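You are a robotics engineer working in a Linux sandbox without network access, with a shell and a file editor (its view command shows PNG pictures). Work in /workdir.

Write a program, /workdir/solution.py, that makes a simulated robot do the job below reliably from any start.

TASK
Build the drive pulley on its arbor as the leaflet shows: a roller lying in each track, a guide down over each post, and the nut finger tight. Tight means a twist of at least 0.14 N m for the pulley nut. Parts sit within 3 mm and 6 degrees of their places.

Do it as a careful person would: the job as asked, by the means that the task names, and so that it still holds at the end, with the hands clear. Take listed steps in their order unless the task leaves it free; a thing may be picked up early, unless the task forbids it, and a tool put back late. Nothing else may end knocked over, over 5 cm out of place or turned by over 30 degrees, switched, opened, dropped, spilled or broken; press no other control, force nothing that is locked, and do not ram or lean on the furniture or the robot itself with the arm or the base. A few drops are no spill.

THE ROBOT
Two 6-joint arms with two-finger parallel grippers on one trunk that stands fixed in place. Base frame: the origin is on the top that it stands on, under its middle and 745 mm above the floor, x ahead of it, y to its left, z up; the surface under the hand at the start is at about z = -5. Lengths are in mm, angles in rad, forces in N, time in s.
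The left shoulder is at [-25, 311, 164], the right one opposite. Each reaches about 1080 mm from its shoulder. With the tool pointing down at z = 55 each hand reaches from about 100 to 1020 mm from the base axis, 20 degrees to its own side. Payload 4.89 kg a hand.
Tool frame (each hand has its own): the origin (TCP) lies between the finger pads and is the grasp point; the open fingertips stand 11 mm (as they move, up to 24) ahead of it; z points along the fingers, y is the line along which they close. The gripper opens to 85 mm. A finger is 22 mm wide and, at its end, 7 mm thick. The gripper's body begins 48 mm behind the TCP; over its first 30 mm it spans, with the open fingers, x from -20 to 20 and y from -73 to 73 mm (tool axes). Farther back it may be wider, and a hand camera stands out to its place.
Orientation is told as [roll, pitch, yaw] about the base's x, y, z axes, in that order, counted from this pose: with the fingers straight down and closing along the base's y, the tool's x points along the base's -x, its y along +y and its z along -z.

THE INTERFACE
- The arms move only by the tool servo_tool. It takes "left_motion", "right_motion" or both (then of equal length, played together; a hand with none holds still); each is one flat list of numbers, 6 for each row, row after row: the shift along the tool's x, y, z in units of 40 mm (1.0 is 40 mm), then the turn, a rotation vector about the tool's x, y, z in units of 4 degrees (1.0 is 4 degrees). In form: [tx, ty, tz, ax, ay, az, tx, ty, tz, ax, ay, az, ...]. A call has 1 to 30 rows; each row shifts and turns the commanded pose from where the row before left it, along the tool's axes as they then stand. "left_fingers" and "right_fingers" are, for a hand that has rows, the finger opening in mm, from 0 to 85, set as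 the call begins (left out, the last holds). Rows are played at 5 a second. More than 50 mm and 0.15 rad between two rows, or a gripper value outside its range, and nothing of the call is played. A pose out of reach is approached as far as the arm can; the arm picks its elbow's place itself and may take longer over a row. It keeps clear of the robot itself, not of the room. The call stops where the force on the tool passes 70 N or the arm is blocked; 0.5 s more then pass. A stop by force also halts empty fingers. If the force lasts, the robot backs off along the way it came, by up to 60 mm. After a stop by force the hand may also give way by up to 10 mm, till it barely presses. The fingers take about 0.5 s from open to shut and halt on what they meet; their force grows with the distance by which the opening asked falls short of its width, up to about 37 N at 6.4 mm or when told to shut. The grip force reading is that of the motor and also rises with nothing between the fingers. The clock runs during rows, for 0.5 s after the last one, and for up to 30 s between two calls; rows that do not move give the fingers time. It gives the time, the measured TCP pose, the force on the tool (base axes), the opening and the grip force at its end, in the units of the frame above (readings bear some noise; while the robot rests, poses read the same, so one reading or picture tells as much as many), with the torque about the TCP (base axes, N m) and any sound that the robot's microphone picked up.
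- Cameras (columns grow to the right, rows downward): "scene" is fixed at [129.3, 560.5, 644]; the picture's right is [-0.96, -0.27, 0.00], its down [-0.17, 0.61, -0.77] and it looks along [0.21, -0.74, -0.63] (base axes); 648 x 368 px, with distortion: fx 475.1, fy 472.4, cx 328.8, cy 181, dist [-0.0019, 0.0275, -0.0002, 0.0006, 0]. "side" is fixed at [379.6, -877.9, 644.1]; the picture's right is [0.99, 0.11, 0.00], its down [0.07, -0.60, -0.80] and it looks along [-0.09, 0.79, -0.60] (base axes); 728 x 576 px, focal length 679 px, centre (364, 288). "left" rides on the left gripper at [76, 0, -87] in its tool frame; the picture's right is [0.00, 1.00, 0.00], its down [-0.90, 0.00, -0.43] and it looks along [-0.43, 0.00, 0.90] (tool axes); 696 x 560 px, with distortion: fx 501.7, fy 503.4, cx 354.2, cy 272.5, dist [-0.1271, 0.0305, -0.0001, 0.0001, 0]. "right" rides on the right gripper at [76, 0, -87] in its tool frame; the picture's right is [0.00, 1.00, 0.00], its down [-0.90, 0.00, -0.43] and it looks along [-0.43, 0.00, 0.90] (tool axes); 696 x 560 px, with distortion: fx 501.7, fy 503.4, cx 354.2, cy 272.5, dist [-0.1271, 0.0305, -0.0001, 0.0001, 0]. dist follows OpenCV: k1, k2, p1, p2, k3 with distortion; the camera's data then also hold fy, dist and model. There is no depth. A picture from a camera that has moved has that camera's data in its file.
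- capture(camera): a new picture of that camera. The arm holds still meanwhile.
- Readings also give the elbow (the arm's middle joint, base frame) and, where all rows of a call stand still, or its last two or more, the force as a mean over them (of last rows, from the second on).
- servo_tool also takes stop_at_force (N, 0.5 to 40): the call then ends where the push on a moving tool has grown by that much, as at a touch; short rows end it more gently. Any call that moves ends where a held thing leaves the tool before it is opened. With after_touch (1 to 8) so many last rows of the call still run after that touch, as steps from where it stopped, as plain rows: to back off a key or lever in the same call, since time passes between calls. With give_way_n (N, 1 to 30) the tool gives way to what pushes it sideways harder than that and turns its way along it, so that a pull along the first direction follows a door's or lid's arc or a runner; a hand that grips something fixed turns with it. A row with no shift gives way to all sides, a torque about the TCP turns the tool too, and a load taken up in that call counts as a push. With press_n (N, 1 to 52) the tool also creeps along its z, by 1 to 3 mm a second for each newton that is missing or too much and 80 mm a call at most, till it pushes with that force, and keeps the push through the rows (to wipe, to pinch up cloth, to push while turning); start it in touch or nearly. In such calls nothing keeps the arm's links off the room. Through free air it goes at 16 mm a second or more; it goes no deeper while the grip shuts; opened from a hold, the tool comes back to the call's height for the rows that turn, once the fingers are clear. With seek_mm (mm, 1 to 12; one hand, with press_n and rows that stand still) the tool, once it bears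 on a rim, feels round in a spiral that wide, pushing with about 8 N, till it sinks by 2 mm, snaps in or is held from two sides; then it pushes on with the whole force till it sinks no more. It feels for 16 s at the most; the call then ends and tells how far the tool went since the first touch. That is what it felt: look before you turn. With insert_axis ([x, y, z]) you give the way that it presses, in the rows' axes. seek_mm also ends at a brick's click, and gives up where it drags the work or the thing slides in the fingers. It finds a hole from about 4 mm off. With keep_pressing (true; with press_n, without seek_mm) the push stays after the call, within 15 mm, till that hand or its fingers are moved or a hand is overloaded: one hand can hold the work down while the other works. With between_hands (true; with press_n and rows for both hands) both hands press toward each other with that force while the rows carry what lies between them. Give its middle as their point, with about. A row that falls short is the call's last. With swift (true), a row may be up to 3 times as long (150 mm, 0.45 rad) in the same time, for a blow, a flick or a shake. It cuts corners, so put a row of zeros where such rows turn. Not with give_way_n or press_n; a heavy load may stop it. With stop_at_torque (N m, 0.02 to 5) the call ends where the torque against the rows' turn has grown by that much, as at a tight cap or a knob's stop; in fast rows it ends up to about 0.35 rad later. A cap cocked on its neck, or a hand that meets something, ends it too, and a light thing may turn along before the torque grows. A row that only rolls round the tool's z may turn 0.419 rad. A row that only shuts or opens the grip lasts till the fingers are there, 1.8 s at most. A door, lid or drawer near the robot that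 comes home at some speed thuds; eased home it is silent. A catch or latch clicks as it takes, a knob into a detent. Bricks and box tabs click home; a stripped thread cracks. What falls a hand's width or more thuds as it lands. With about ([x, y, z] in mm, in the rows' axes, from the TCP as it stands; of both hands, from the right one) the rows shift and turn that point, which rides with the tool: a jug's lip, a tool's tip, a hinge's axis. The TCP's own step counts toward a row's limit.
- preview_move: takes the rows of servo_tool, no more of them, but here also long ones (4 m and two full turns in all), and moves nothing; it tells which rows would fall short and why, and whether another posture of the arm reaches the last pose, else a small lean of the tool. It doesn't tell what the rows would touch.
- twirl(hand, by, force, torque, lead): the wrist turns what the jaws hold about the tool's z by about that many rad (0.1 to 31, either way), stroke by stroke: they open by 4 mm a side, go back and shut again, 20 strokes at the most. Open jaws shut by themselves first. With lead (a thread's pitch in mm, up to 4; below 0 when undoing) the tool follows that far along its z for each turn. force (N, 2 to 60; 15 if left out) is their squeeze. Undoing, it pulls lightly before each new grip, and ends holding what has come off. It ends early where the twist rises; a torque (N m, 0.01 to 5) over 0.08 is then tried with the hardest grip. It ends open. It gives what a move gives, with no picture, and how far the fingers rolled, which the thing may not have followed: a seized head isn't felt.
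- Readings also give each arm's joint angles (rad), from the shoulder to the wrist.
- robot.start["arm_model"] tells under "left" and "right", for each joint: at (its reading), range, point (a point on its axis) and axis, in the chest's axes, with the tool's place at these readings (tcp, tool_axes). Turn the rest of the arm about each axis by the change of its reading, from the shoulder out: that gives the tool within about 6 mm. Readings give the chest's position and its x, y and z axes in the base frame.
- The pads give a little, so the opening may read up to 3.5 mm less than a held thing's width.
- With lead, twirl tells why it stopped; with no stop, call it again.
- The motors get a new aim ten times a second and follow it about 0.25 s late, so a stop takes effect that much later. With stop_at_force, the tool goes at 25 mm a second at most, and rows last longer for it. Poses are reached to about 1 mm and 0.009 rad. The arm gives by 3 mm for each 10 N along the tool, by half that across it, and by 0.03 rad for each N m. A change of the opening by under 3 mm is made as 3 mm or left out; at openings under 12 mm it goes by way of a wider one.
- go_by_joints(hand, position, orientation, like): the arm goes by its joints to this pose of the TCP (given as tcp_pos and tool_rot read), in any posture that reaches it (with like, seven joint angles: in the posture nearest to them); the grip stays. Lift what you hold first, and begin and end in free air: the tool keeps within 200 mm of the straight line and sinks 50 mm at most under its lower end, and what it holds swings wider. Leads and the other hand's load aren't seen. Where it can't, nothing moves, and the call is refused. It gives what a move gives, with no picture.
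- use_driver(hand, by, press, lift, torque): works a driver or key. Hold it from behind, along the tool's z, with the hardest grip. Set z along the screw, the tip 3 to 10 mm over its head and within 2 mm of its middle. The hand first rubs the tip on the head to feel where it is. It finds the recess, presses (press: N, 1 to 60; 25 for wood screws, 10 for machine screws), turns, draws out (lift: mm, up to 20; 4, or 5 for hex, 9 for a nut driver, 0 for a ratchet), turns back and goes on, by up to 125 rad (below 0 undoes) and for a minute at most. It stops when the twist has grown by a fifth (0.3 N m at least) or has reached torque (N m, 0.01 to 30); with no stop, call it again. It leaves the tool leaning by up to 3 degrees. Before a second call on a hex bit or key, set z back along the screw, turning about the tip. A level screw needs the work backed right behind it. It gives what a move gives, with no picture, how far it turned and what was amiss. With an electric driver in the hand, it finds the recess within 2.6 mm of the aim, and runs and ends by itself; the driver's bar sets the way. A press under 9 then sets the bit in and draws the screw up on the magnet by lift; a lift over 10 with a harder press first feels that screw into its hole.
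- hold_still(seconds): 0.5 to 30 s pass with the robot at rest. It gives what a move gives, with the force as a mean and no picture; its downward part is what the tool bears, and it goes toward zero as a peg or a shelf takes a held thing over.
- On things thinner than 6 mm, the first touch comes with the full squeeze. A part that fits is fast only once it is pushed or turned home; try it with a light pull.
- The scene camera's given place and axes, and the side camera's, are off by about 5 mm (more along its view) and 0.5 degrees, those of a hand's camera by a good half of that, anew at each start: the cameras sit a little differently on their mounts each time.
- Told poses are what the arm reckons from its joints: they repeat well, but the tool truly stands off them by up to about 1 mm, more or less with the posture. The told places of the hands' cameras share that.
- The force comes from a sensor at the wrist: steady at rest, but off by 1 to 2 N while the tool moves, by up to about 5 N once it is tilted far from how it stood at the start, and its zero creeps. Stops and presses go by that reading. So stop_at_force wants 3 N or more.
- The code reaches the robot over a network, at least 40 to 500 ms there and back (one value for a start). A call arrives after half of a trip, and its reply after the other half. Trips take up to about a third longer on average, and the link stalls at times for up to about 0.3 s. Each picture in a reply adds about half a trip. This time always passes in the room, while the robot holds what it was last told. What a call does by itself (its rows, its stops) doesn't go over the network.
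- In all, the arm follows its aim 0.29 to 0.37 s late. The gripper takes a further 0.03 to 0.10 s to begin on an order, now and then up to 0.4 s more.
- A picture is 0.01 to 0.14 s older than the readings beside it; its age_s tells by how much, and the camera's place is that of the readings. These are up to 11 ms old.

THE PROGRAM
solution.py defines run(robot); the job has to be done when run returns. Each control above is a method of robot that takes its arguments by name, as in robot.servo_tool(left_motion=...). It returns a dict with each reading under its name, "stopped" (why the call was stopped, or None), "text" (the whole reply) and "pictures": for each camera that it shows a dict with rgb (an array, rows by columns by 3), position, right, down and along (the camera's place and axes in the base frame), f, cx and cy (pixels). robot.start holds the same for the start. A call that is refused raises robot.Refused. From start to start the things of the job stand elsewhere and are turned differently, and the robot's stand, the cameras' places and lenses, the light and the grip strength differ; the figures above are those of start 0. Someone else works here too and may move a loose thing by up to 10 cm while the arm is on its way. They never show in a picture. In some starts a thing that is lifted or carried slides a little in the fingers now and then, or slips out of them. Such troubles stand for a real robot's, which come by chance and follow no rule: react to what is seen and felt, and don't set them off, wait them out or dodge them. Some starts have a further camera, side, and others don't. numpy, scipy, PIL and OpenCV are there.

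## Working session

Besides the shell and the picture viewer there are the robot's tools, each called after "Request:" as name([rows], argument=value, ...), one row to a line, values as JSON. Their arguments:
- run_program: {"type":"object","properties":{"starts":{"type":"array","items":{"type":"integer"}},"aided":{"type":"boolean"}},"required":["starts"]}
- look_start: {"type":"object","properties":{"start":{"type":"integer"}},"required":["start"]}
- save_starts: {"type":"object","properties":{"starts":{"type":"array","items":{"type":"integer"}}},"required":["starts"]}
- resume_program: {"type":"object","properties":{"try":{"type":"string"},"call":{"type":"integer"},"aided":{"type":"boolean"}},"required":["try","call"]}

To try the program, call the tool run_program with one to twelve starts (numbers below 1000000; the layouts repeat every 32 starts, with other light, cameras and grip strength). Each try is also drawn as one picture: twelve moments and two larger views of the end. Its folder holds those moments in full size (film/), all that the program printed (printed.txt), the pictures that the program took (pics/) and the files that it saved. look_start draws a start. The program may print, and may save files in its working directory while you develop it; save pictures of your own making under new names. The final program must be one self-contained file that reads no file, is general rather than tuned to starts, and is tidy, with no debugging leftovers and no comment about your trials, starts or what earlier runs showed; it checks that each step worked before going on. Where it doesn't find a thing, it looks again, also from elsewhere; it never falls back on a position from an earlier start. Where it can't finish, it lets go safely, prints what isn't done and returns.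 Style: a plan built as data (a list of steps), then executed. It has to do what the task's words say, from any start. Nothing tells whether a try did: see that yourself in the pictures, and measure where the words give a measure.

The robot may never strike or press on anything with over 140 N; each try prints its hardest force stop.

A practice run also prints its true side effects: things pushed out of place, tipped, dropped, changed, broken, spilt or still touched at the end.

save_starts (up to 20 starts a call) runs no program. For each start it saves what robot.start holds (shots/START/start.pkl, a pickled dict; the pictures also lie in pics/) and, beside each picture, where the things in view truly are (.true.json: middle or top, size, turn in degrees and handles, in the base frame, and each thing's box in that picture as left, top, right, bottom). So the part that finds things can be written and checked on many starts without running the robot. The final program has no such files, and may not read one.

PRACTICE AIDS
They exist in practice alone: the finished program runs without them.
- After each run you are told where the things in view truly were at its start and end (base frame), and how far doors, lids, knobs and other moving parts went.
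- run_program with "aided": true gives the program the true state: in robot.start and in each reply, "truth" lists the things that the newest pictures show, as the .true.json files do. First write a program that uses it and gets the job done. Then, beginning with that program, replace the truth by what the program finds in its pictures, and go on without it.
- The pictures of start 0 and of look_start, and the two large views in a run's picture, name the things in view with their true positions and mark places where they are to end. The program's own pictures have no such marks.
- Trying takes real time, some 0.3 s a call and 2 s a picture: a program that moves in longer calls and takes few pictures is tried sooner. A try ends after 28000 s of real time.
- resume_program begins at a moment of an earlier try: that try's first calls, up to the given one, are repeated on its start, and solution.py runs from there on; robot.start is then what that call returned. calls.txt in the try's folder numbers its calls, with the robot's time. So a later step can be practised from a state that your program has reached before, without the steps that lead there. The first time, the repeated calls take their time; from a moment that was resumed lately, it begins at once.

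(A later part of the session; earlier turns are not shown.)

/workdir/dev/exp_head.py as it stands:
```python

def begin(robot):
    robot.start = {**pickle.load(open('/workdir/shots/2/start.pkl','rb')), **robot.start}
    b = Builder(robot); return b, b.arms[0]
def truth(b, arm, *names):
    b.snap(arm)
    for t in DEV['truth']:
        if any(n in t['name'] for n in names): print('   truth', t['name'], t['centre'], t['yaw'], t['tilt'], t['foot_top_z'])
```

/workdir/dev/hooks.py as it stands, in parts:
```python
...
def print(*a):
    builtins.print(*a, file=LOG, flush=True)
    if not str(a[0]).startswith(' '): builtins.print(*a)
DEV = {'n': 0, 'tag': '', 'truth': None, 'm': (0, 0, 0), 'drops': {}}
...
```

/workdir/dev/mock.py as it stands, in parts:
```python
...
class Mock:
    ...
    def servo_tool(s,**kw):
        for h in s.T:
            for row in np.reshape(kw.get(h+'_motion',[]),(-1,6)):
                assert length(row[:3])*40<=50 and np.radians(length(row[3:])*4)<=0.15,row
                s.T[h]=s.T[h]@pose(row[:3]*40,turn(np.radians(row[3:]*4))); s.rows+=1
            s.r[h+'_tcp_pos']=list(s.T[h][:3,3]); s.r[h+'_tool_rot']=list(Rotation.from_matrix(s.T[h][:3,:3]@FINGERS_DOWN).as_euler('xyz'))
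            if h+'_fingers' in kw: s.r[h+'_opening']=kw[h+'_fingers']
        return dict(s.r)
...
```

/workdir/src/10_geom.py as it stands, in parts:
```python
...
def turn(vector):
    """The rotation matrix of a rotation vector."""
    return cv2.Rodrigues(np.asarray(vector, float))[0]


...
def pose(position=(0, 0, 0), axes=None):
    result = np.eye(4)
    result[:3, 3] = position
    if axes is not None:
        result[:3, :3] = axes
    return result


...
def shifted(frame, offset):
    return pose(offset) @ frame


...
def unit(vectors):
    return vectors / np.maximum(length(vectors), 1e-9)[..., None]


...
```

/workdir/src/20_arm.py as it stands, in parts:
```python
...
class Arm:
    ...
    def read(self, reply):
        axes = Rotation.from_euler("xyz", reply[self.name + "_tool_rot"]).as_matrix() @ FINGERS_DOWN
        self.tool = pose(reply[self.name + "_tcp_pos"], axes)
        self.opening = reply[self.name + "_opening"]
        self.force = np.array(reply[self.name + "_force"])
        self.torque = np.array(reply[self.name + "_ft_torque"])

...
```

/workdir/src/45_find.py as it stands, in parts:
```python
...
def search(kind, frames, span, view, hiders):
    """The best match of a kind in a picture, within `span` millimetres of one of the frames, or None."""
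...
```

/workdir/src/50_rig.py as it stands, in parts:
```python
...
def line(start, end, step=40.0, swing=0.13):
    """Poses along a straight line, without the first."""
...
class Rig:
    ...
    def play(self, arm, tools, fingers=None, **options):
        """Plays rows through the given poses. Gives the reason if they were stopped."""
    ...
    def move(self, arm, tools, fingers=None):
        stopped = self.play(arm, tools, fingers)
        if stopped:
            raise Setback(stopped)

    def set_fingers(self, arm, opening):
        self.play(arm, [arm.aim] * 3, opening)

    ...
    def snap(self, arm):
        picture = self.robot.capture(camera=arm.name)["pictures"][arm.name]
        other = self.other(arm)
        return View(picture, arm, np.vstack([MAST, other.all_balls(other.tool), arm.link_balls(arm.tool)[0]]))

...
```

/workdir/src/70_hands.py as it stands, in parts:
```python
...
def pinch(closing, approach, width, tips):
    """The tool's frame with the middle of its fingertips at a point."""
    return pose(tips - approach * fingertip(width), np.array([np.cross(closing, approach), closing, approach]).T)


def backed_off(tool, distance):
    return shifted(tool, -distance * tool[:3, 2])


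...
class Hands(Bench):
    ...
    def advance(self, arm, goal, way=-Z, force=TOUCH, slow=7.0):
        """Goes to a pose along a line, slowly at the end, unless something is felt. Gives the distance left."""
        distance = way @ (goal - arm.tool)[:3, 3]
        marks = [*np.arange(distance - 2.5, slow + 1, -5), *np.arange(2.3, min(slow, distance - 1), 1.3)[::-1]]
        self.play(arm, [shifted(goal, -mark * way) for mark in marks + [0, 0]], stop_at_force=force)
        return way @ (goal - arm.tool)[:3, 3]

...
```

```bash
cd /workdir; cat src/40_fit.py src/50_rig.py; cat dev/hooks.py
```

```text
# ---------------------------------------------------------------- fitting shapes to pictures

def visible_edges(kind, eye, spacing):
    """Points and tangents on those edges of a kind that it doesn't hide itself, and that aren't seen end-on."""
    points, tangents = map(np.vstack, zip(*[part.edges(eye, spacing) for part in (*kind.slabs, *kind.wires)]))
    towards = unit(eye - points)
    rays = points[:, None] + towards[:, None] * np.geomspace(0.7, 1.5 * kind.radius, 20)[:, None]
    shown = (kind.distance(rays).min(1) > -0.2 - kind.radius / 400) & (abs(np.sum(towards * tangents, 1)) < 0.93)
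    return points[shown], tangents[shown]


@cache
def rough_edges(kind, direction):
    return visible_edges(kind, 350 * unit(np.array(direction)), kind.radius / 18 + 1)


def outline(thing, view, relief=None):
    """Points and tangents, in the thing's frame, on its edges; with a relief, only those that nothing covers."""
    spacing = max(1.6 / view.scale(thing.place), thing.kind.radius / 28)
    points, tangents = visible_edges(thing.kind, local_points(thing.frame, view.eye), spacing)
    if relief is None:
        return points, tangents
    placed = carry_points(thing.frame, points)
    shown = view.shows(placed) & (view.at(relief, view.project(placed)) < placed[:, 2] + 1.5)
    return points[shown], tangents[shown]


def drawn(frame, view, points, tangents):
    """An outline's pixels and their normals."""
    pixels, ahead = view.project(carry_points(frame, np.array([points, points + 0.2 * tangents])))
    return pixels, unit(ahead - pixels)[:, ::-1] * [1, -1]


def nearest_edges(view, pixels, normals, reach):
    """How far along each normal the likeliest edge lies, and how far it can be trusted."""
    steps = np.arange(-np.ceil(reach) - 1, reach + 1.6, 0.5)
    lines = pixels[:, None] + normals[:, None] * steps[:, None]
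    profile = np.mean([cv2.remap(view.smooth, np.float32(lines + aside * normals[:, None, ::-1] * [1, -1]), None,
                                 cv2.INTER_CUBIC, borderMode=cv2.BORDER_REPLICATE) for aside in (-1, 0, 1)], axis=0)
    slope = length(profile[:, 2:] - profile[:, :-2]) / np.sqrt(profile.mean((1, 2)) + 10)[:, None]
    before, here, after, steps = slope[:, :-2], slope[:, 1:-1], slope[:, 2:], steps[2:-2]
    merit = np.sqrt(here) * ((here > before) & (here >= after)) * np.exp(-(steps / reach) ** 2)
    best = np.arange(len(pixels)), merit.argmax(1)
    bend = np.minimum(before[best] - 2 * here[best] + after[best], -1e-6)
    offsets = steps[best[1]] + np.clip(0.25 * (before[best] - after[best]) / bend, -0.5, 0.5)
    return offsets, (merit[best] > 0) * np.clip(here[best] - 0.25, 0, 1)


def fit(thing, views, freedoms, reach=2.0, hiders=(), arm=None):
    """The thing, moved till its edges lie on those in the pictures.

    Each row of `freedoms` is a twist by which the thing may well be off, and edges are sought within `reach`
    millimetres. With `arm`, the mount of that arm's camera is fitted as well."""
    reliefs = [view.relief(hiders) for view in views]
    spreads = MOUNT_SPREAD if arm else np.zeros((0, 6))
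    start = arm.mount if arm else None
    amounts = np.zeros(len(freedoms) + len(spreads))
    found = Thing(thing.kind, thing.frame)
    for count, share in enumerate((1, 1, 0.7, 0.5, 0.3, 0.2, 0, 0)):
        if count in (0, 3):
            outlines = [outline(found, view, relief) for view, relief in zip(views, reliefs)]
        matrix, wanted = np.eye(len(amounts)), -amounts
        for view, (points, tangents) in zip(views, outlines):
            if len(points) < 8:
                continue
            pixels, normals = drawn(found.frame, view, points, tangents)
            span = max(1.6, share * reach * view.scale(found.place))
            offsets, trust = nearest_edges(view, pixels, normals, span)
            moved = [view.project(carry_points(nudged(found.frame, 0.01 * twist), points)) for twist in freedoms]
            moved += [view.project(carry_points(found.frame, points), arm.mount + 0.01 * spread)
                      if view.arm is arm else pixels for spread in spreads]
            slopes = np.sum((moved - pixels) * normals, -1) / 0.01
            weights = trust / (1 + (2.5 * offsets / span) ** 2) ** 2 / span ** 2
            matrix += slopes * weights @ slopes.T
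            wanted += slopes * weights @ offsets
        amounts = amounts + np.linalg.solve(matrix, wanted)
        found.frame = nudged(thing.frame, amounts[:len(freedoms)] @ freedoms)
        if arm:
            arm.mount = start + amounts[len(freedoms):] @ spreads
    return found


MOUNT_SPREAD = np.diag([3, 3, 6, 0.01, 0.01, 0.01])
ANYHOW = np.diag([10, 10, 10, 0.3, 0.3, 0.3])
ON_LEVEL, UPRIGHT = ANYHOW[[0, 1, 5]], ANYHOW[[0, 1, 2, 5]]
SLIGHTLY = ON_LEVEL * [0.4, 0.4, 0, 0, 0, 0.15]
ROUGHLY_LEVEL, MAYBE_LEANING = UPRIGHT * [1, 1, 0.15, 1, 1, 1], ANYHOW * [1, 1, 0.15, 0.1, 0.1, 1]


# ---------------------------------------------------------------- moving about

BODY_MARGIN, ARM_MARGIN, ROOM_MARGIN, TRAVEL_MARGIN = 6.0, 18.0, 12.0, 14.0
DETOURS = sorted(itertools.product((-1, 0, 35, 75, 130, 200, 290), (0, -80, 80, -170, 170)),    # upwards, outwards
                 key=lambda detour: detour[0] + 0.6 * abs(detour[1]))
PARKINGS = [(swing, reach, 430.0, 0.0, 0.0, 0.0) for swing, reach in
            ((-1.2, 380), (-0.8, 380), (-1.7, 380), (-0.4, 380), (-2.3, 380), (0.0, 360), (-2.8, 380), (0.35, 340),
             (0.7, 340))]


def line(start, end, step=40.0, swing=0.13):
    """Poses along a straight line, without the first."""
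    rotation = turn_of(start[:3, :3].T @ end[:3, :3])
    shift = end[:3, 3] - start[:3, 3]
    count = max(1, int(np.ceil(max(length(shift) / step, length(rotation) / swing))))
    return [pose(start[:3, 3] + shift * k / count, start[:3, :3] @ turn(rotation * k / count))
            for k in range(1, count + 1)]


def rows_through(start, tools):
    rows = []
    for before, after in zip([start, *tools], tools):
        step = inverse(before) @ after
        rows += [*step[:3, 3] / 40, *np.degrees(turn_of(step[:3, :3])) / 4]
    return [float(value) for value in rows]


def spaced(tools, step, swing):
    """Thins a dense path out to rows that are no longer than given, and shorter at its ends."""
    shifts = length(np.diff(tools[:, :3, 3], axis=0))
    turns = np.linalg.norm(np.diff(tools[:, :3, :3], axis=0), axis=(1, 2)) / np.sqrt(2)
    progress = np.r_[0, np.cumsum(np.maximum(shifts / step, turns / swing))]
    paces = np.r_[0.5, np.ones(max(0, int(np.ceil(progress[-1] - 1.4)))), 0.6, 0.3]
    marks = np.cumsum(paces)[:-1] * progress[-1] / paces.sum()
    return tools[np.unique(np.r_[np.searchsorted(progress, marks), len(tools) - 1])]


class Rig:
    """The robot, and what it knows of the room."""

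    def __init__(self, robot):
        self.robot = robot
        self.arms = [Arm(name, robot.start) for name in ("right", "left")]
        self.active = self.arms[0]
        self.parked = set()
        self.calibrated = []
        self.things = []
        self.table = -5.0         # roughly; it is measured on the arbor's base
        self.unseen_up_to = 275.0    # anything may stand this high until the table has been looked over
        self.wall = None          # (outward direction, distance)

    def other(self, arm):
        return self.arms[1 - self.arms.index(arm)]

    def note(self, reply):
        for arm in self.arms:
            arm.read(reply)
        return reply

    # ---- clearances

    def robot_room(self, arm, tools, opening):
        """The room to spare from the mast, the arm's own links, the wall and the leaflet, for each pose."""
        upper, forearm, wrist = arm.link_balls(tools)
        hand = self._hand(arm, tools, opening, coarse=True)
        whole = np.concatenate([upper[:, 6:], forearm, wrist, hand], 1)
        room = np.min([gap_between(whole, MAST), gap_between(np.concatenate([wrist, hand], 1), upper),
                       gap_between(hand, forearm[:, :-1])], axis=0) - BODY_MARGIN
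        if self.wall is not None:
            room = np.minimum(room, (self.wall[1] - whole[..., :3] @ self.wall[0] - whole[..., 3])[:, 8:].min(1))
        for thing in self.things:
            if thing.kind is LEAFLET:
                bulk = whole[:, whole[0, :, 3] > 0]
                room = np.minimum(room, (thing.distance(bulk[..., :3]) - bulk[..., 3]).min(1) - ROOM_MARGIN)
        return np.minimum(room, arm.leeway(tools))

    def room_from_other(self, arm, tools, opening, other_tool):
        whole = np.concatenate([*arm.link_balls(tools), self._hand(arm, tools, opening, coarse=True)], 1)
        return gap_between(whole, self.other(arm).all_balls(other_tool)) - ARM_MARGIN

    def gap_to_things(self, arm, tools, opening, ignore=()):
        """The gap between the hand, with its load, and the things on the table, for each pose."""
        hand = np.concatenate([self._hand(arm, tools, opening), arm.link_balls(tools)[2]], 1)
        gaps = hand[..., 2] - hand[..., 3] - self.table - self.unseen_up_to
        for thing in self.things:
            near = length(hand[..., :3] - thing.place) - hand[..., 3] < thing.kind.radius + 20
            if thing not in ignore and near.any():
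                gaps[near] = np.minimum(gaps[near], thing.distance(hand[near][:, :3]) - hand[near][:, 3])
        return gaps.min(1)

    @staticmethod
    def _hand(arm, tools, opening, coarse=False):
        hand = hand_balls(opening)
        if arm.load:
            hull = arm.load.kind.hull
            hand = np.vstack([hand, balls(carry_points(arm.load.frame, hull[::1 + len(hull) // 90]), 0)])
        if coarse:
            hand = np.vstack([hand[hand[:, 3] > 0], hand[hand[:, 3] == 0][::9]])
        places = np.einsum("nij,mj->nmi", tools[:, :3, :3], hand[:, :3]) + tools[:, None, :3, 3]
        return np.concatenate([places, np.broadcast_to(hand[:, 3:], places.shape[:2] + (1,))], -1)

    # ---- routes

    def paths(self, arm, goal, opening):
        """Yields the paths to a pose that are clear of everything but the other arm, the shortest first."""
        ends = np.array([arm.tool, goal])
        room = min(self.robot_room(arm, ends, opening).min() - 2, 8)
        gap = min(self.gap_to_things(arm, ends, opening).min() - 2, TRAVEL_MARGIN)
        share = np.linspace(0, 1, 600)
        for rise, bulge in DETOURS:
            lifted = ends.copy()
            if rise >= 0:
                lifted[:, 2, 3] = ends[:, 2, 3].max() + rise
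            postures = np.linspace(*arm.posture(lifted), len(share))
            postures[:, 1] += bulge * np.sin(PI * share)
            across = arm.tools(postures)
            across[:, 2, 3] = np.linspace(*lifted[:, 2, 3], len(share))
            path = np.concatenate([np.linspace(ends[0], lifted[0], 200), across, np.linspace(lifted[1], ends[1], 200)])
            samples = spaced(path, 20, 0.12)
            if (arm.leeway(samples).min() >= room and self.robot_room(arm, samples, opening).min() >= room
                    and self.gap_to_things(arm, samples, opening).min() >= gap):
                yield path

    def route(self, arm, paths, opening, other_tool):
        """Poses along the first of the paths that the other arm leaves clear, or None."""
        for path in paths:
            rooms = self.room_from_other(arm, np.array([path[0], *spaced(path, 20, 0.12)]), opening, other_tool)
            if rooms[-1] > 0 and rooms.min() >= min(rooms[0] - 2, rooms[-1] - 2, 8):
                return list(spaced(path, 28 if arm.load else 39, 0.13))
        return None

    def accepts(self, arm, tools):
        """Whether the robot's own check lets the arm pass through these poses."""
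        tools = tools[::-(1 + len(tools) // 30)][::-1]
        try:
            reply = self.robot.preview_move(**{arm.name + "_motion": rows_through(arm.aim, tools)})
        except self.robot.Refused:
            return False
        return not any("would fall short" in key for key in reply)

    def parkings(self, arm):
        stands = arm.tools(np.array(PARKINGS))
        return list(stands[self.robot_room(arm, stands, arm.opening) > 15]) if self.wall else []

    def stands_for(self, arm, tools, opening):
        """The poses in which the other arm may wait while this one takes the given poses."""
        other = self.other(arm)
        stands = self.parkings(other)
        if other in self.parked or not stands:
            stands.insert(0, other.tool)
        return [stand for stand in stands if self.room_from_other(arm, np.array(tools), opening, stand).min() > 0]

    def park(self, arm, stand):
        """Takes an arm to a pose in which it waits. Tells whether there was a way."""
        way = self.route(arm, self.paths(arm, stand, arm.opening), arm.opening, self.other(arm).tool)
        if way is None or not self.accepts(arm, way):
            return False
        self.move(arm, way)
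        self.parked.add(arm)
        return True

    def travel(self, arm, goal, then=(), fingers=None, sight=None):
        """Goes to a pose, with room left for the poses that follow. Tells whether there was a way."""
        other = self.other(arm)
        opening = arm.opening if fingers is None else fingers
        stands = [stand for stand in self.stands_for(arm, [goal, *then], opening)
                  if sight is None or gap_between(sight, other.all_balls(stand)) > 0]
        cramped = fingers is not None and self.gap_to_things(arm, arm.tool[None], fingers)[0] < 2
        paths, in_the_way = self.paths(arm, goal, arm.opening if cramped else opening), False
        for stand, paths in zip(stands, itertools.tee(paths, len(stands))):
            way = self.route(arm, paths, opening, stand)
            if way and (stand is other.tool or self.park(other, stand)):
                if not self.accepts(arm, way + list(then)):
                    return False
                self.active = arm
                self.parked.discard(arm)
                self.move(arm, way + [goal], None if cramped else fingers)
                if cramped:
                    self.set_fingers(arm, fingers)
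                return True
            in_the_way = in_the_way or bool(way)
        return (in_the_way and arm not in self.parked and any(self.park(arm, stand) for stand in self.parkings(arm))
                and self.travel(arm, goal, then, fingers, sight))

    # ---- motion

    def play(self, arm, tools, fingers=None, **options):
        """Plays rows through the given poses. Gives the reason if they were stopped."""
        if fingers is not None:
            options[arm.name + "_fingers"] = float(fingers)
        while len(tools):
            batch, tools = list(tools[:30]), list(tools[30:])
            options[arm.name + "_motion"] = rows_through(arm.aim, batch)
            stopped = self.note(self.robot.servo_tool(**options))["stopped"]
            arm.reckon_aim(arm.tool if stopped else batch[-1])
            if stopped and "left the tool" in stopped and not arm.load:    # bent fingertips only sprang back
                tools = batch[np.argmin([np.linalg.norm(tool - arm.tool) for tool in batch]):] + tools
            elif stopped or length(arm.tool[:3, 3] - batch[-1][:3, 3]) > 9:
                return stopped or "the arm fell short"
        return None

    def move(self, arm, tools, fingers=None):
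        stopped = self.play(arm, tools, fingers)
        if stopped:
            raise Setback(stopped)

    def set_fingers(self, arm, opening):
        self.play(arm, [arm.aim] * 3, opening)

    # ---- looking

    def snap(self, arm):
        picture = self.robot.capture(camera=arm.name)["pictures"][arm.name]
        other = self.other(arm)
        return View(picture, arm, np.vstack([MAST, other.all_balls(other.tool), arm.link_balls(arm.tool)[0]]))

    def look_at(self, target, distance, arms=None, like=None, unlike=(), spot=18.0):
        """Takes a picture of a point from above: with a tool turned as `like`, if possible, and from
        elsewhere than the eyes `unlike`. Gives None if no hand can get a clear sight of it."""
        leans = [0 * Z] + [turn(Z * k * PI / 4) @ X * lean for lean in (0.25, 0.5, 0.75) for k in range(8)]
        axes = np.array([turn(lean) @ turn(Z * k * PI / 6) @ FINGERS_DOWN @ turn(Y * CAMERA_TILT)
                         for lean in leans for k in range(12)])
        eyes = target - distance * axes @ CAMERA_AXIS
        tools = np.array([pose(eye - axis @ CAMERA_PLACE, axis) for eye, axis in zip(eyes, axes)])
        cost = 4 * np.repeat(length(np.array(leans)), 12) + 1.5 * np.arccos(np.clip(-axes[:, 2, 2], -1, 1))
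        if like is not None:
            cost = 10 * np.linalg.norm(axes - like, axis=(1, 2))
        for eye in unlike:
            cost += 12 * np.maximum(0, 0.45 - length(unit(eyes - target) - unit(eye - target)))
        choices = []
        for arm in arms or self.calibrated or self.arms:
            spin = abs(arm.posture(tools)[:, 5] - arm.posture(arm.tool)[5])
            choices += [(cost[k] + 0.2 * spin[k] + 1.2 * (arm is not self.active), k, arm)
                        for k in np.flatnonzero(arm.leeway(tools) > 8)]
        tries = 0
        for _, k, arm in sorted(choices, key=lambda choice: choice[0]):
            tool = tools[k:k + 1]
            sight = np.linspace([*target + 10 * Z, spot], [*eyes[k], 0], 14)
            in_the_way = [thing.distance(sight[2:, :3]) - sight[2:, 3] for thing in self.things
                          if length(thing.place[:2] - target[:2]) > 15 and thing.kind.radius > 50]
            if (self.robot_room(arm, tool, WIDE_OPEN) < 20 or self.gap_to_things(arm, tool, WIDE_OPEN) < TRAVEL_MARGIN
                    or gap_between(sight, np.vstack([MAST, arm.link_balls(tool[0])[0]])) < 0
                    or np.min(in_the_way, initial=0) < -4):
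                continue
            if self.travel(arm, tools[k], fingers=WIDE_OPEN, sight=sight):
                return self.snap(arm)
            tries += 1
            if tries == 15:
                break
        return None


# ======== development hooks
import pickle, time, traceback
np.set_printoptions(suppress=True, precision=2, linewidth=170)
import builtins
LOG = open('log.txt', 'w')
def print(*a):
    builtins.print(*a, file=LOG, flush=True)
    if not str(a[0]).startswith(' '): builtins.print(*a)
DEV = {'n': 0, 'tag': '', 'truth': None, 'm': (0, 0, 0), 'drops': {}}
DROP = 0.0
_init = View.__init__
def _vinit(self, picture, arm, bodies):
    _init(self, picture, arm, bodies)
    DEV['n'] += 1; self.n = DEV['n']
    d = {k: v for k, v in picture.items() if k != 'rgb'}
    pickle.dump(dict(picture=d, arm=arm.name, tool=arm.tool, opening=arm.opening, mount=arm.mount, bodies=bodies, truth=DEV['truth'],
                     png=cv2.imencode('.png', self.rgb)[1], tag=DEV['tag'], load=arm.load and (arm.load.kind.name, arm.load.frame),
                     things=[(t.kind.name, t.frame, bool(t.seat)) for t in DEV['rig'].things], table=DEV['rig'].table), open('v%03d.pkl' % DEV['n'], 'wb'))
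    print('  view', DEV['n'], arm.name, DEV['tag'], 'eye', self.eye.round())
View.__init__ = _vinit
class Spy:
    def __init__(s, robot): s.r = robot; s.start = robot.start; s.Refused = robot.Refused; s.calls = 0
    def __getattr__(s, name):
        def call(**kw):
            h = 'left' if 'left_motion' in kw else 'right'; arm = [a for a in DEV['rig'].arms if a.name == h][0]; rows = kw.get(h + '_motion', [])
            stage = sum(bool(t.seat) for t in DEV['rig'].things)
            if DROP and name == 'servo_tool' and arm.load and DEV['tag'] == 'place' and len(rows) > 36 and len(kw) == 1 and stage not in DEV['drops'] and DEV['drops'].setdefault(stage, np.random.rand() < DROP * (0.5 if arm.load.kind is ROLLER else 1)):
                n = len(rows) // 6; k = np.random.randint(max(1, n - 14), n - 3); m, f = h + '_motion', h + '_fingers'
                s.r.servo_tool(**{m: rows[:6 * k]}); r = s.r.servo_tool(**{m: rows[6 * k:6 * k + 18], f: arm.opening + 8})
                r = s.r.servo_tool(**{m: [0.] * 18, f: arm.opening - 7}); s.calls += 2; r['stopped'] = 'TEST DROP %s at r %.0f' % (arm.load.kind.name, DEV['rig'].off_axis(np.array(r[h + '_tcp_pos'])))
            else: r = getattr(s.r, name)(**kw)
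            s.calls += 1
            if name == 'capture': DEV['truth'] = r.get('truth')
            elif name == 'preview_move':
                for k in r:
                    if 'short' in k: print('  #%d preview' % s.calls, k, str(r[k])[:150])
            else:
                h = kw.get('hand') or ('left' if 'left_motion' in kw else 'right')
                known = ('left_', 'right_', 'chest', 'clock', 'text', 'pictures', 'stopped', 'truth', 'left joints', 'right joints')
                print('  #%d' % s.calls, name, h, len(kw.get(h + '_motion', [])) // 6, {k: v for k, v in kw.items() if 'motion' not in k and k not in ('hand', 'insert_axis')} or '', r[h + '_tcp_pos'], 'F', r[h + '_force'], *(['T', r[h + '_ft_torque']] if DEV.get('T') else []), 'o', r[h + '_opening'], 't', r['clock'],
                      (r['stopped'] or '').replace('the force on the tool changed by as much as was asked','TOUCH').split('; the commanded')[0][:200], {k: v for k, v in r.items() if not k.startswith(known)} or '')
            return r
        return call
_rinit = Rig.__init__
def _riginit(self, robot):
    DEV['rig'] = self; _rinit(self, Spy(robot))
Rig.__init__ = _riginit
def rv(F): return np.degrees(turn_of(F[:3,:3])).round(1)
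def wrap(cls, name, after=None, before=None):
    f = getattr(cls, name)
    def g(self, *a, **k):
        old = DEV['tag']; DEV['tag'] = name; t = time.process_time(); b = before(self, *a, **k) if before else None
        try: r = f(self, *a, **k)
        except Setback as e:
            if not hasattr(e, 'told'): e.told = 1; print('! #%d v%d %s: %s' % (self.robot.calls, DEV['n'], name, str(e)[:90]))
            raise
        finally: DEV['tag'] = old
        try: print(' >', name, 'cpu %.1f' % (time.process_time() - t), *(after(self, r, b, *a, **k) if after else ()))
        except Exception as e: print(' hook error', name, e)
        return r
    setattr(cls, name, g)
    for i, s in enumerate(PLAN):
        if s[1] is f: PLAN[i] = (s[0], g, *s[2:])
def tl(ts): return ['%s%s%.2f' % (t.kind.name.split()[-1 if t.kind not in (ROLLER, SPACER) else -2], t.place.round().astype(int), t.score) for t in ts]
wrap(Bench, 'find_arbor'); wrap(Bench, 'find_surroundings')
wrap(Bench, 'calibrate', lambda s, r, b: [s.one(ARBOR).place, {a.name: a.mount * [1, 1, 1, 57, 57, 57] for a in s.calibrated}])
wrap(Bench, 'survey', lambda s, r, b: tl(s.things))
wrap(Bench, 'study', lambda s, r, b, v: tl(r))
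wrap(Hands, 'reach_for', lambda s, r, b, t, v, g: [t.kind.name, t.place, 'moved', t.place - b[:3, 3], rv(t.frame @ inverse(b)), 'foot %.1f m %.2f' % (t.foot - s.table, DEV['m'][0]), r and (r.arm.name, round(r.cost, 1), r.opening, r.fitting or r.down)], lambda s, t, v, g: t.frame.copy())
wrap(Hands, 'take'); wrap(Hands, 'set_down')
wrap(Hands, 'measure_hold', lambda s, r, b, a: [a.load.place - b[:3, 3], rv(a.load.frame @ inverse(b))], lambda s, a: a.load.frame.copy())
wrap(Builder, 'measure_stack', lambda s, r, b, *a: ['%s %s %s' % (t.kind.name, t.place - F[:3, 3], rv(t.frame @ inverse(F))[2]) for t, F in b if t.frame is not F and t.kind.radius > 50], lambda s, *a: [(t, t.frame) for t in s.things])
wrap(Builder, 'sink', lambda s, r, b, arm, goal, *a: [r, 'off goal', arm.tool[:3, 3] - goal[:3, 3]])
wrap(Builder, 'sits', lambda s, r, b, part, v: [part.kind.name, r, 'm %.2f' % DEV['m'][0], 'c %.2f' % DEV['m'][2], 'off', DEV['m'][1] - part.place])
wrap(Builder, 'make_room'); wrap(Builder, 'clear_away')
_evidence = evidence
def evidence(thing, *a):
    r = _evidence(thing, *a); DEV['m'] = r.edges, thing.place, r.standing_out; return r
_locate = locate
def locate(thing, *a):
    r = _locate(thing, *a); DEV['m'] = r.score, r.place; print(' > locate', r.kind.name, r.place, 'up', r.frame[2, :3], '%.2f' % r.score); return r
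wrap(Builder, 'place'); wrap(Builder, 'fetch'); wrap(Builder, 'mount', lambda s, r, b, seat: [seat.kind.name, '=' * 30])
_run = run
def run(robot):
    t = time.process_time(); w = time.time()
    try: _run(robot)
    except Exception: print('CRASH', traceback.format_exc()[-120:]); print(' ', traceback.format_exc())
    print('wall %.0f cpu %.0f views %d calls %d' % (time.time() - w, time.process_time() - t, DEV['n'], DEV['rig'].robot.calls))
```

```bash
cd /workdir/dev; cat at.sh; cat exp.sh; cat exp.py; sh at.sh 030_start23 1100 1120 200
```

```text
# log round a call: at.sh RUN from to
awk -v a=$2 -v b=$3 '{if (match($0,/^  #[0-9]+/)) n=substr($0,4,RLENGTH-3)+0} n>=a&&n<=b' /workdir/runs/$1/log.txt | awk '/preview/{if(p++<1)print substr($0,1,20) substr($0,index($0,"(row"),60); next}{p=0;print}' | sed "s/servo_tool //; s/_fingers//; s/stop_at_force/saf/; s/stopped in row//; s/(left hand)//; s/(right hand)//; s/np.float64//g; s/ eye .*//; s/{'stops so far.*//; s/ cpu [0-9.]*//; s/ t [0-9.]* / /" | cut -c1-${4:-170}
cd /workdir; cat src/*.py dev/hooks.py dev/exp_head.py dev/exp.py > solution.py; python -c "import solution"; rm -rf __pycache__
def run(robot):
    DEV['T']=1
    b, arm = begin(robot)
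    y=arm.tool[:3,1]*[1,1,0]
    g=pinch(unit(y),-Z,27,np.array([367.7,-57.2,89+25]))
    b.play(arm,line(arm.tool,g,10,0.08)+[g],27)
    b.advance(arm,shifted(g,-32*Z))
    truth(b, arm, 'half')
    g=arm.tool
    for k in range(1,15):
        s=b.play(arm,[shifted(g,-(3*k-1.5)*Z)]+[shifted(g,-3*k*Z)]*3)
        truth(b, arm, 'half')
        if s or arm.force[2]>50: break
    b.withdraw(arm,60)
    truth(b, arm, 'half','bush')
  #1101 right 12 {'right': 85.0} [388.6, -241.1, 150.1] F [-1.0, 3.5, -0.8] o 85.3  
  view 250 right fetch
 > study washer[ 374 -220   12]0.93
  #1104 right 9 {'right': 85.0} [368.7, -202.7, 104.5] F [-0.5, 1.6, -1.3] o 85.3  
  view 251 right reach_for
 > locate pulley washer [ 374.24 -220.11    6.23] up [-0.02 -0.01  1.  ] 0.90
  #1107 right 10 {'right': 42.0} [374.2, -220.1, 80.6] F [-0.5, 2.3, -0.8] o 42.4  
  view 252 right reach_for
 > locate pulley washer [ 374.14 -219.98    6.39] up [-0.01  0.    1.  ] 0.88
 > reach_for pulley washer [ 374.14 -220.      6.35] moved [ 0.14 -0.05 -5.48] [0.  0.  2.7] foot 8.4 m 0.88 ('right', (2.5), 37, True)
  #1110 right 3 {'right': 37.0} [373.6, -220.5, 60.4] F [-0.9, 2.1, -1.0] o 37.2  
  #1111 right 12 {'saf': 5.0} [374.3, -220.1, 28.2] F [-1.0, 2.2, 0.4] o 37.2  12 : TOUCH 
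  #1112 right 3  [374.2, -220.3, 29.3] F [-0.6, 2.0, -0.8] o 37.2  
  #1113 right 3 {'right': 21.0} [375.0, -220.0, 31.5] F [-0.8, 2.2, 5.8] o 21.1  
  #1114 right 3 {'right': 37.0} [374.9, -220.0, 31.6] F [-0.8, 2.2, -1.4] o 37.2  
  #1115 right 6  [374.0, -220.2, 79.0] F [-0.7, 2.1, -1.3] o 37.2  
! #1115 v252 take: the fingers missed the pulley washer
  #1117 right 9 {'right': 85.0} [310.8, -39.7, 170.4] F [-0.6, 1.7, -1.3] o 84.8  
  view 253 right mount
 > measure_stack arbor [-0.01  0.03  0.  ] 0.0 pulley half [-0.1   0.05  0.  ] -0.1 ramp plate [-0.12 -0.05  0.  ] 0.0
 > sits pulley washer False m 0.48 c 0.03 off [-0.48 -0.11  0.  ]
  #1120 right 9 {'right': 85.0} [295.3, -81.9, 159.5] F [-0.3, 1.8, -1.1] o 84.8  
  view 254 right fetch
 > study
```

```bash
cd /workdir/runs; for f in 02[2-9]_*/log.txt 030_*/log.txt; do awk -v F=$f '/> reach_for (pulley washer|black spacer ring)/ && /foot (-?[0-9]|1[0-2])\.[0-9] / && !/None/ {match($0,/foot [-0-9.]+/); h=F " " $4 " " substr($0,RSTART,RLENGTH); n=0; on=1; s=""; next} on&&/servo_tool/{n++; if(n>=2&&n<=5){match($0,/, [-0-9.]+\] F/); z=substr($0,RSTART+2,RLENGTH-5); match($0,/, [-0-9.]+\] o [0-9.]+/); s=s " | z " z " Fz" substr($0,RSTART+1,RLENGTH-1)} if(n==5){print h s; on=0}}' $f; done | sed 's/\/log.txt//; s/\]//g' | cut -c1-170; cat /workdir/dev/exp_head.py
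```

```text
def begin(robot):
    robot.start = {**pickle.load(open('/workdir/shots/2/start.pkl','rb')), **robot.start}
    b = Builder(robot); return b, b.arms[0]
def truth(b, arm, *names):
    b.snap(arm)
    for t in DEV['truth']:
        if any(n in t['name'] for n in names): print('   truth', t['name'], t['centre'], t['yaw'], t['tilt'], t['foot_top_z'])
```

```bash
cd /workdir/dev; cat > rg.py <<'E'
import glob,re
for f in sorted(glob.glob('/workdir/runs/0[23]*/log.txt')):
    L=open(f).read().split('\n')
    for i,l in enumerate(L):
        m=re.search(r'> reach_for (pulley washer|black spacer ring).*foot ([-0-9.]+) m',l)
        if m and float(m[2])<12.5 and not l.endswith('None'):
            s=[]
            for k in L[i+1:i+12]:
                q=re.search(r'#(\d+) servo_tool.*, ([-0-9.]+)\] F \[.*, ([-0-9.]+)\] o ([0-9.]+)',k)
                if q: s.append('z %s F %s o %s'%q.groups()[1:]); n=q[1] if len(s)==1 else n
            print(f.split('/')[3],n,m[1][-6:],m[2],' | '.join(s[1:5]))
E
./py rg.py
```

```text
(no output)
```

```bash
cd /workdir/runs; ls | tail -15 | tr '\n' ' '; grep -h "> reach_for pulley washer" 030_start23/log.txt | cut -c1-200 | head -3; cat ../dev/py; ls 030_start23 | head -5
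```

```text
029_start60 029_start65 029_start8 030_start23 030_start34 030_start35 030_start36 030_start37 030_start38 030_start39 030_start40 030_start42 030_start45 030_start46 030_start55 #!/bin/sh
cd /workdir/dev; PYTHONPATH=.:$PYTHONPATH python "$@" 2>&1 | cut -c1-220 | head -${N:-60}
calls.txt
film
film.png
log.txt
pics
```

```bash
cd /workdir/dev; sed -i 's/> reach_for (pulley/> reach_for cpu [0-9.]+ (pulley/' rg.py; ./py rg.py
```

```text
026_start21 107 r ring 0.9 z 14.9 F 1.4 o 52.0 | z 17.9 F 0.0 o 52.0 | z 18.3 F 4.6 o 37.7 | z 47.8 F -0.6 o 37.7
027_start15 146 r ring -1.1 z 11.5 F 3.8 o 52.4 | z 13.3 F 0.2 o 52.4 | z 13.9 F 0.9 o 37.9 | z 43.3 F 0.1 o 37.9
027_start8 150 r ring 0.8 z 21.4 F 1.9 o 51.8 | z 23.4 F 0.2 o 51.8 | z 23.7 F 1.7 o 31.3 | z 23.7 F 0.5 o 51.8
027_start8 169 r ring 1.3 z 21.0 F 1.2 o 51.8 | z 23.5 F -0.3 o 51.8 | z 24.0 F 2.0 o 31.3 | z 23.0 F 0.7 o 52.6
027_start8 188 r ring 1.1 z 18.7 F 1.5 o 51.8 | z 20.9 F 0.5 o 51.8 | z 21.0 F 0.7 o 37.4 | z 51.2 F -0.5 o 37.4
029_start39 157 r ring 9.4 z 23.5 F 0.8 o 52.4 | z 25.8 F -0.3 o 52.0 | z 25.9 F -0.4 o 38.1 | z 55.7 F -0.5 o 38.1
030_start23 1051 washer 7.9 z 27.9 F 0.6 o 37.2 | z 29.2 F -0.3 o 37.2 | z 29.4 F -0.6 o 27.6 | z 59.9 F -1.3 o 27.6
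030_start23 1082 washer 8.6 z 32.0 F -0.1 o 42.4 | z 33.7 F -0.9 o 42.0 | z 33.9 F -0.3 o 21.1 | z 33.9 F -1.3 o 42.4
030_start23 1110 washer 8.4 z 28.2 F 0.4 o 37.2 | z 29.3 F -0.8 o 37.2 | z 31.5 F 5.8 o 21.1 | z 31.6 F -1.4 o 37.2
030_start23 1138 washer 8.6 z 27.5 F -0.6 o 42.4 | z 29.5 F -1.3 o 42.4 | z 31.5 F 5.6 o 21.6 | z 31.6 F -1.5 o 42.4
030_start23 1166 washer 8.5 z 27.3 F -0.6 o 42.0 | z 29.6 F -0.9 o 42.0 | z 31.7 F 5.7 o 21.1 | z 31.7 F -1.3 o 42.0
030_start23 1195 washer 8.7 z 28.0 F 0.4 o 37.2 | z 29.4 F -1.3 o 37.2 | z 31.9 F 7.6 o 19.2 | z 31.9 F -1.5 o 37.2
030_start23 1223 washer 7.9 z 28.0 F 0.4 o 37.7 | z 29.5 F -1.0 o 37.7 | z 31.7 F 7.2 o 21.6 | z 31.8 F -0.7 o 37.2
030_start34 155 r ring -0.2 z 23.0 F 0.8 o 52.5 | z 25.6 F 0.2 o 52.5 | z 25.6 F 0.5 o 38.1 | z 55.6 F 0.0 o 38.1
```

```bash
cd /workdir/dev; cat > exp.py <<'E'
def run(robot):
    b, arm = begin(robot)
    top=arm.tool.copy()
    for back,squeeze in ((1.2,7),(0.5,7),(-0.3,7),(-1.2,7),(0.5,7),(-0.3,7),(1.2,7)):
        b.snap(arm)
        w=[t for t in DEV['truth'] if 'washer' in t['name']][0]
        print('washer',w['centre'],w['tilt'],w['foot_top_z'])
        top[:2,3]=w['centre'][:2]
        b.play(arm,[shifted(top,3*Z),top,top],37)
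        b.advance(arm,pose([*top[:2,3],22],top[:3,:3]))
        z0=arm.tool[2,3]
        tool=backed_off(arm.tool,back)
        b.move(arm,[backed_off(tool,3),tool,tool]); z1=arm.tool[2,3]; f1=arm.force[2]
        b.set_fingers(arm,28-squeeze); z2=arm.tool[2,3]; f2=arm.force[2]; o=arm.opening
        g=arm.tool
        b.play(arm,line(g,shifted(g,12*Z),4)+[shifted(g,12*Z)])
        print(back,'touch',z0,'at',z1,f1,'shut',z2,f2,o,'lifted',arm.opening)
        b.play(arm,line(arm.tool,shifted(g,1*Z),4)+[shifted(g,Z)])
        b.set_fingers(arm,37)
        b.play(arm,line(arm.tool,top,10)+[top])
E
sh exp.sh; grep -n "^ *111[01]" ../runs/030_start23/calls.txt | cut -c1-150
```

```text
1110:1110 2067.3 s servo_tool
1111:1111 2070.4 s servo_tool
```

Request:
resume_program(try="030_start23", call=1110, aided=true)

```text
start 23: the program ran to its end; ended at 2166 s after 66 calls; force stops 0; side effects: none; picture: runs/031_start23/film.png
truly, at the start (base frame, mm): black spacer ring middle [371.0, -188.0, 16.0], turned -88.0 degrees; steel bush middle [339.0, -224.0, 16.0], turned 97.0 degrees; pulley half middle [124.0, 180.0, 18.0], turned 73.0 degrees; ramp plate middle [295.0, 145.0, 3.0], turned 126.0 degrees; pulley washer middle [373.0, -238.0, 16.0], turned -88.0 degrees; roller weight middle [234.0, -388.0, 7.0], turned -56.0 degrees; roller weight middle [461.0, -166.0, 7.0], turned 32.0 degrees; roller weight middle [132.0, 29.0, 7.0], turned 123.0 degrees; roller weight middle [184.0, -110.0, 7.0], turned 143.0 degrees; roller weight middle [171.0, -207.0, 5.0], turned 111.0 degrees; roller weight middle [414.0, -105.0, 7.0], turned -149.0 degrees; nylon guide middle [150.0, -221.0, 5.0], turned 180.0 degrees; nylon guide middle [433.0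, -40.0, 5.0], turned -116.0 degrees; nylon guide middle [146.0, -371.0, 5.0], turned 15.0 degrees; pulley nut middle [206.0, -32.0, 3.0], turned -129.0 degrees; leaflet middle [610.0, -20.0, 130.0], turned -93.0 degrees
truly, at the end (base frame, mm): black spacer ring middle [311.0, -55.0, 28.0], turned -81.0 degrees; steel bush middle [311.0, -56.0, 47.0], turned 90.0 degrees; pulley half middle [311.0, -56.0, 51.0], turned 47.0 degrees; ramp plate middle [310.0, -55.0, 71.0], turned 47.0 degrees; pulley washer middle [346.0, -220.0, 6.0], turned -64.0 degrees; roller weight middle [330.0, -36.0, 53.0], turned 139.0 degrees; roller weight middle [292.0, -76.0, 53.0], turned -43.0 degrees; roller weight middle [339.0, -63.0, 53.0], turned -103.0 degrees; roller weight middle [319.0, -83.0, 53.0], turned 18.0 degrees; roller weight middle [303.0, -29.0, 53.0], turned 18.0 degrees; roller weight middle [284.0, -49.0, 53.0], turned 77.0 degrees; nylon guide middle [320.0, -15.0, 67.0], turned 77.0 degrees; nylon guide middle [271.0, -68.0, 67.0], turned -163.0 degrees; nylon guide middle [341.0, -84.0, 67.0], turned -43.0 degrees; pulley nut middle [206.0, -32.0, 3.0], turned -129.0 degrees; ring board middle [358.0, -248.0, 6.0], turned -90.0 degrees
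washer [374.0, -220.0, 6.0] 0 [5.0, 7.0]
1.2 touch 28.1 at 29.4 -1.1 shut 31.5 8.1 22.4 lifted 22.4
washer [371.0, -220.0, 6.0] 0 [5.0, 7.0]
0.5 touch 28.2 at 28.5 -1.7 shut 31.6 7.5 21.6 lifted 21.6
washer [365.0, -221.0, 6.0] 0 [5.0, 7.0]
-0.3 touch 28.1 at 28.1 -0.1 shut 31.4 9.6 21.6 lifted 21.1
washer [359.0, -221.0, 6.0] 0 [5.0, 7.0]
-1.2 touch 28.1 at 28.0 2.5 shut 29.3 4.5 27.6 lifted 19.6
washer [355.0, -220.0, 6.0] 0 [5.0, 7.0]
0.5 touch 28.1 at 28.3 -1.4 shut 31.7 8.1 20.9 lifted 20.9
washer [352.0, -220.0, 6.0] 0 [5.0, 7.0]
-0.3 touch 28.3 at 28.3 -0.6 shut 31.3 9.4 20.9 lifted 20.9
washer [349.0, -220.0, 6.0] 0 [5.0, 7.0]
1.2 touch 28.2 at 29.6 -1.9 shut 31.4 5.1 20.9 lifted 20.9
```

```bash
cd /workdir/dev; sed -i 's/for back,squeeze in .*/for back,squeeze in ((1.2,1),(1.2,2),(0.5,1),(0.5,2),(1.2,3),(0.5,3),(-0.5,1.5),(1.2,1.5),(1.2,4)):/; s/o=arm.opening$/o=arm.opening; ff=robot.hold_still(seconds=2)["right_finger_force"]/; s/,arm.opening)$/,arm.opening,"ff",ff,robot.hold_still(seconds=5)["right_finger_force"]); b.snap(arm); print("z",[t for t in DEV["truth"] if "washer" in t["name"]][0]["centre"])/' exp.py; sed -i "s/print('washer'/print(' washer'/" exp.py; sh exp.sh
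```

```text
(no output)
```

Request:
resume_program(try="030_start23", call=1110, aided=true)

```text
start 23: the program ran to its end; ended at 2268 s after 111 calls; force stops 0; side effects: none; picture: runs/032_start23/film.png
truly, at the start (base frame, mm): black spacer ring middle [371.0, -188.0, 16.0], turned -88.0 degrees; steel bush middle [339.0, -224.0, 16.0], turned 97.0 degrees; pulley half middle [124.0, 180.0, 18.0], turned 73.0 degrees; ramp plate middle [295.0, 145.0, 3.0], turned 126.0 degrees; pulley washer middle [373.0, -238.0, 16.0], turned -88.0 degrees; roller weight middle [234.0, -388.0, 7.0], turned -56.0 degrees; roller weight middle [461.0, -166.0, 7.0], turned 32.0 degrees; roller weight middle [132.0, 29.0, 7.0], turned 123.0 degrees; roller weight middle [184.0, -110.0, 7.0], turned 143.0 degrees; roller weight middle [171.0, -207.0, 5.0], turned 111.0 degrees; roller weight middle [414.0, -105.0, 7.0], turned -149.0 degrees; nylon guide middle [150.0, -221.0, 5.0], turned 180.0 degrees; nylon guide middle [433.0, -40.0, 5.0], turned -116.0 degrees; nylon guide middle [146.0, -371.0, 5.0], turned 15.0 degrees; pulley nut middle [206.0, -32.0, 3.0], turned -129.0 degrees; leaflet middle [610.0, -20.0, 130.0], turned -93.0 degrees
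truly, at the end (base frame, mm): pulley half middle [311.0, -56.0, 51.0], turned 47.0 degrees; ramp plate middle [310.0, -55.0, 71.0], turned 47.0 degrees; pulley washer middle [353.0, -221.0, 6.0], turned -64.0 degrees; nylon guide middle [320.0, -15.0, 67.0], turned 77.0 degrees; nylon guide middle [271.0, -68.0, 67.0], turned -163.0 degrees; nylon guide middle [341.0, -84.0, 67.0], turned -43.0 degrees; pulley nut middle [206.0, -32.0, 3.0], turned -129.0 degrees; ring board middle [370.0, -249.0, 6.0], turned -86.0 degrees; roller board middle [253.0, -248.0, 3.0], turned -88.0 degrees; leaflet middle [610.0, -20.0, 130.0], turned -93.0 degrees
1.2 touch 28.1 at 29.6 -1.2 shut 30.7 2.4 27.2 lifted 27.2 ff 0.5 0.1
z [374.0, -220.0, 6.0]
1.2 touch 28.1 at 28.9 -1.1 shut 31.4 4.6 23.7 lifted 26.0 ff 2.2 0.1
z [372.0, -220.0, 6.0]
0.5 touch 27.9 at 28.7 -1.2 shut 29.2 0.2 27.6 lifted 27.6 ff 2.3 2.9
z [371.0, -220.0, 18.0]
0.5 touch 28.0 at 28.4 -0.9 shut 31.3 7.4 26.5 lifted 26.0 ff 1.4 0.0
z [361.0, -220.0, 6.0]
1.2 touch 28.0 at 29.4 -1.2 shut 31.3 4.2 25.2 lifted 24.8 ff 0.4 0.0
z [360.0, -220.0, 6.0]
0.5 touch 28.2 at 28.8 -0.9 shut 29.3 1.4 27.6 lifted 24.8 ff 1.2 0.1
z [357.0, -220.0, 6.0]
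-0.5 touch 28.1 at 28.1 -0.2 shut 30.6 9.2 27.2 lifted 26.7 ff 2.2 0.0
z [356.0, -221.0, 6.0]
1.2 touch 28.2 at 29.4 -1.0 shut 30.4 2.3 27.2 lifted 26.7 ff 0.7 0.1
z [355.0, -221.0, 6.0]
1.2 touch 28.3 at 29.3 -0.9 shut 31.4 5.7 23.9 lifted 23.7 ff 0.4 0.0
z [353.0, -221.0, 6.0]
```

```bash
cd /workdir/dev; cat > exp.py <<'E'
def run(robot):
    b, arm = begin(robot)
    y=unit(arm.tool[:3,1]*[1,1,0])
    def W():
        b.snap(arm); return np.array([t for t in DEV['truth'] if 'washer' in t['name']][0]['centre'])
    for tilt,back,squeeze in ((0,-4,7),(0,-4,2),(0.15,0.5,7),(-0.15,0.5,7),(0.5,0.5,7),(0.5,0.5,2),(0.5,-3,7),(0.8,0.5,7),(0.8,-3,7),(0,-7,7),(0,-7,2)):
        w=W(); a=turn(y*tilt)@-Z
        low=np.cross(y,a); low=low*np.sign(-low[2])*(10 if tilt else 0)
        g0=pinch(y,a,28,w-low-1*Z); top=shifted(g0,25*Z)
        b.play(arm,line(arm.tool,top,10)+[top],37)
        b.advance(arm,shifted(g0,-6*Z),slow=10)
        z0=arm.tool[2,3]
        tool=shifted(arm.tool,back*Z)
        b.move(arm,[shifted(tool,3*Z),tool,tool]); z1=arm.tool[2,3]; f1=arm.force[2]
        b.set_fingers(arm,28-squeeze); z2=arm.tool[2,3]; f2=arm.force[2]; o=arm.opening
        g=arm.tool
        b.play(arm,line(g,shifted(g,12*Z),4)+[shifted(g,12*Z)]*15)
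        print(tilt,back,squeeze,'touch %.1f'%(z0-g0[2,3]),'at %.1f'%(z1-z0),f1,'shut %.1f'%(z2-z0),f2,o,'lifted',arm.opening,W()-w)
        b.play(arm,line(arm.tool,shifted(g,1*Z),4)+[shifted(g,Z)])
        b.set_fingers(arm,37)
        b.play(arm,line(arm.tool,top,10)+[top])
E
sh exp.sh
```

```text
(no output)
```

Request:
resume_program(try="030_start23", call=1110, aided=true)

```text
start 23: the program ran to its end; ended at 2247 s after 110 calls; force stops 1, the hardest at 70 N; side effects: none; picture: runs/033_start23/film.png
truly, at the start (base frame, mm): black spacer ring middle [371.0, -188.0, 16.0], turned -88.0 degrees; steel bush middle [339.0, -224.0, 16.0], turned 97.0 degrees; pulley half middle [124.0, 180.0, 18.0], turned 73.0 degrees; ramp plate middle [295.0, 145.0, 3.0], turned 126.0 degrees; pulley washer middle [373.0, -238.0, 16.0], turned -88.0 degrees; roller weight middle [234.0, -388.0, 7.0], turned -56.0 degrees; roller weight middle [461.0, -166.0, 7.0], turned 32.0 degrees; roller weight middle [132.0, 29.0, 7.0], turned 123.0 degrees; roller weight middle [184.0, -110.0, 7.0], turned 143.0 degrees; roller weight middle [171.0, -207.0, 5.0], turned 111.0 degrees; roller weight middle [414.0, -105.0, 7.0], turned -149.0 degrees; nylon guide middle [150.0, -221.0, 5.0], turned 180.0 degrees; nylon guide middle [433.0, -40.0, 5.0], turned -116.0 degrees; nylon guide middle [146.0, -371.0, 5.0], turned 15.0 degrees; pulley nut middle [206.0, -32.0, 3.0], turned -129.0 degrees; leaflet middle [610.0, -20.0, 130.0], turned -93.0 degrees
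truly, at the end (base frame, mm): pulley half middle [311.0, -56.0, 51.0], turned 47.0 degrees; ramp plate middle [310.0, -55.0, 71.0], turned 47.0 degrees; pulley washer middle [370.0, -220.0, 6.0], turned -64.0 degrees; nylon guide middle [320.0, -15.0, 67.0], turned 77.0 degrees; nylon guide middle [271.0, -68.0, 67.0], turned -163.0 degrees; nylon guide middle [341.0, -84.0, 67.0], turned -43.0 degrees; pulley nut middle [206.0, -32.0, 3.0], turned -129.0 degrees; ring board middle [364.0, -249.0, 6.0], turned -87.0 degrees; roller board middle [253.0, -248.0, 3.0], turned -88.0 degrees; leaflet middle [610.0, -20.0, 130.0], turned -93.0 degrees
0 -4 7 touch -0.6 at -0.1 10.3 shut 1.1 13.4 27.6 lifted 27.6 [1. 0. 7.]
0 -4 2 touch -0.7 at -0.2 10.6 shut 1.3 25.8 27.6 lifted 26.0 [-4.  0.  0.]
0.15 0.5 7 touch -0.3 at 0.7 -1.0 shut 1.0 1.4 27.6 lifted 27.6 [ 0.  0. 12.]
-0.15 0.5 7 touch 7.2 at 0.6 -1.3 shut 1.1 0.2 21.1 lifted 21.1 [0. 0. 0.]
0.5 0.5 7 touch -0.1 at 0.8 -1.2 shut 0.8 -1.2 27.6 lifted 27.6 [-1.  0. 11.]
0.5 0.5 2 touch 0.1 at 0.8 -0.9 shut 0.9 -0.9 27.6 lifted 27.6 [-1.  0. 12.]
0.5 -3 7 touch 0.2 at -0.1 9.2 shut 0.6 12.8 27.6 lifted 27.6 [0. 0. 8.]
0.8 0.5 7 touch 0.2 at 0.5 -0.3 shut 1.1 -0.5 27.6 lifted 27.6 [ 0.  0. 12.]
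0.8 -3 7 touch 0.3 at -0.1 11.7 shut 0.6 15.8 27.6 lifted 27.6 [0. 0. 8.]
0 -7 7 touch -0.5 at 0.0 20.5 shut 1.3 22.5 27.6 lifted 27.6 [0. 0. 5.]
0 -7 2 touch -0.6 at 0.2 19.6 shut 0.9 20.7 27.6 lifted 27.6 [0. 0. 4.]
```

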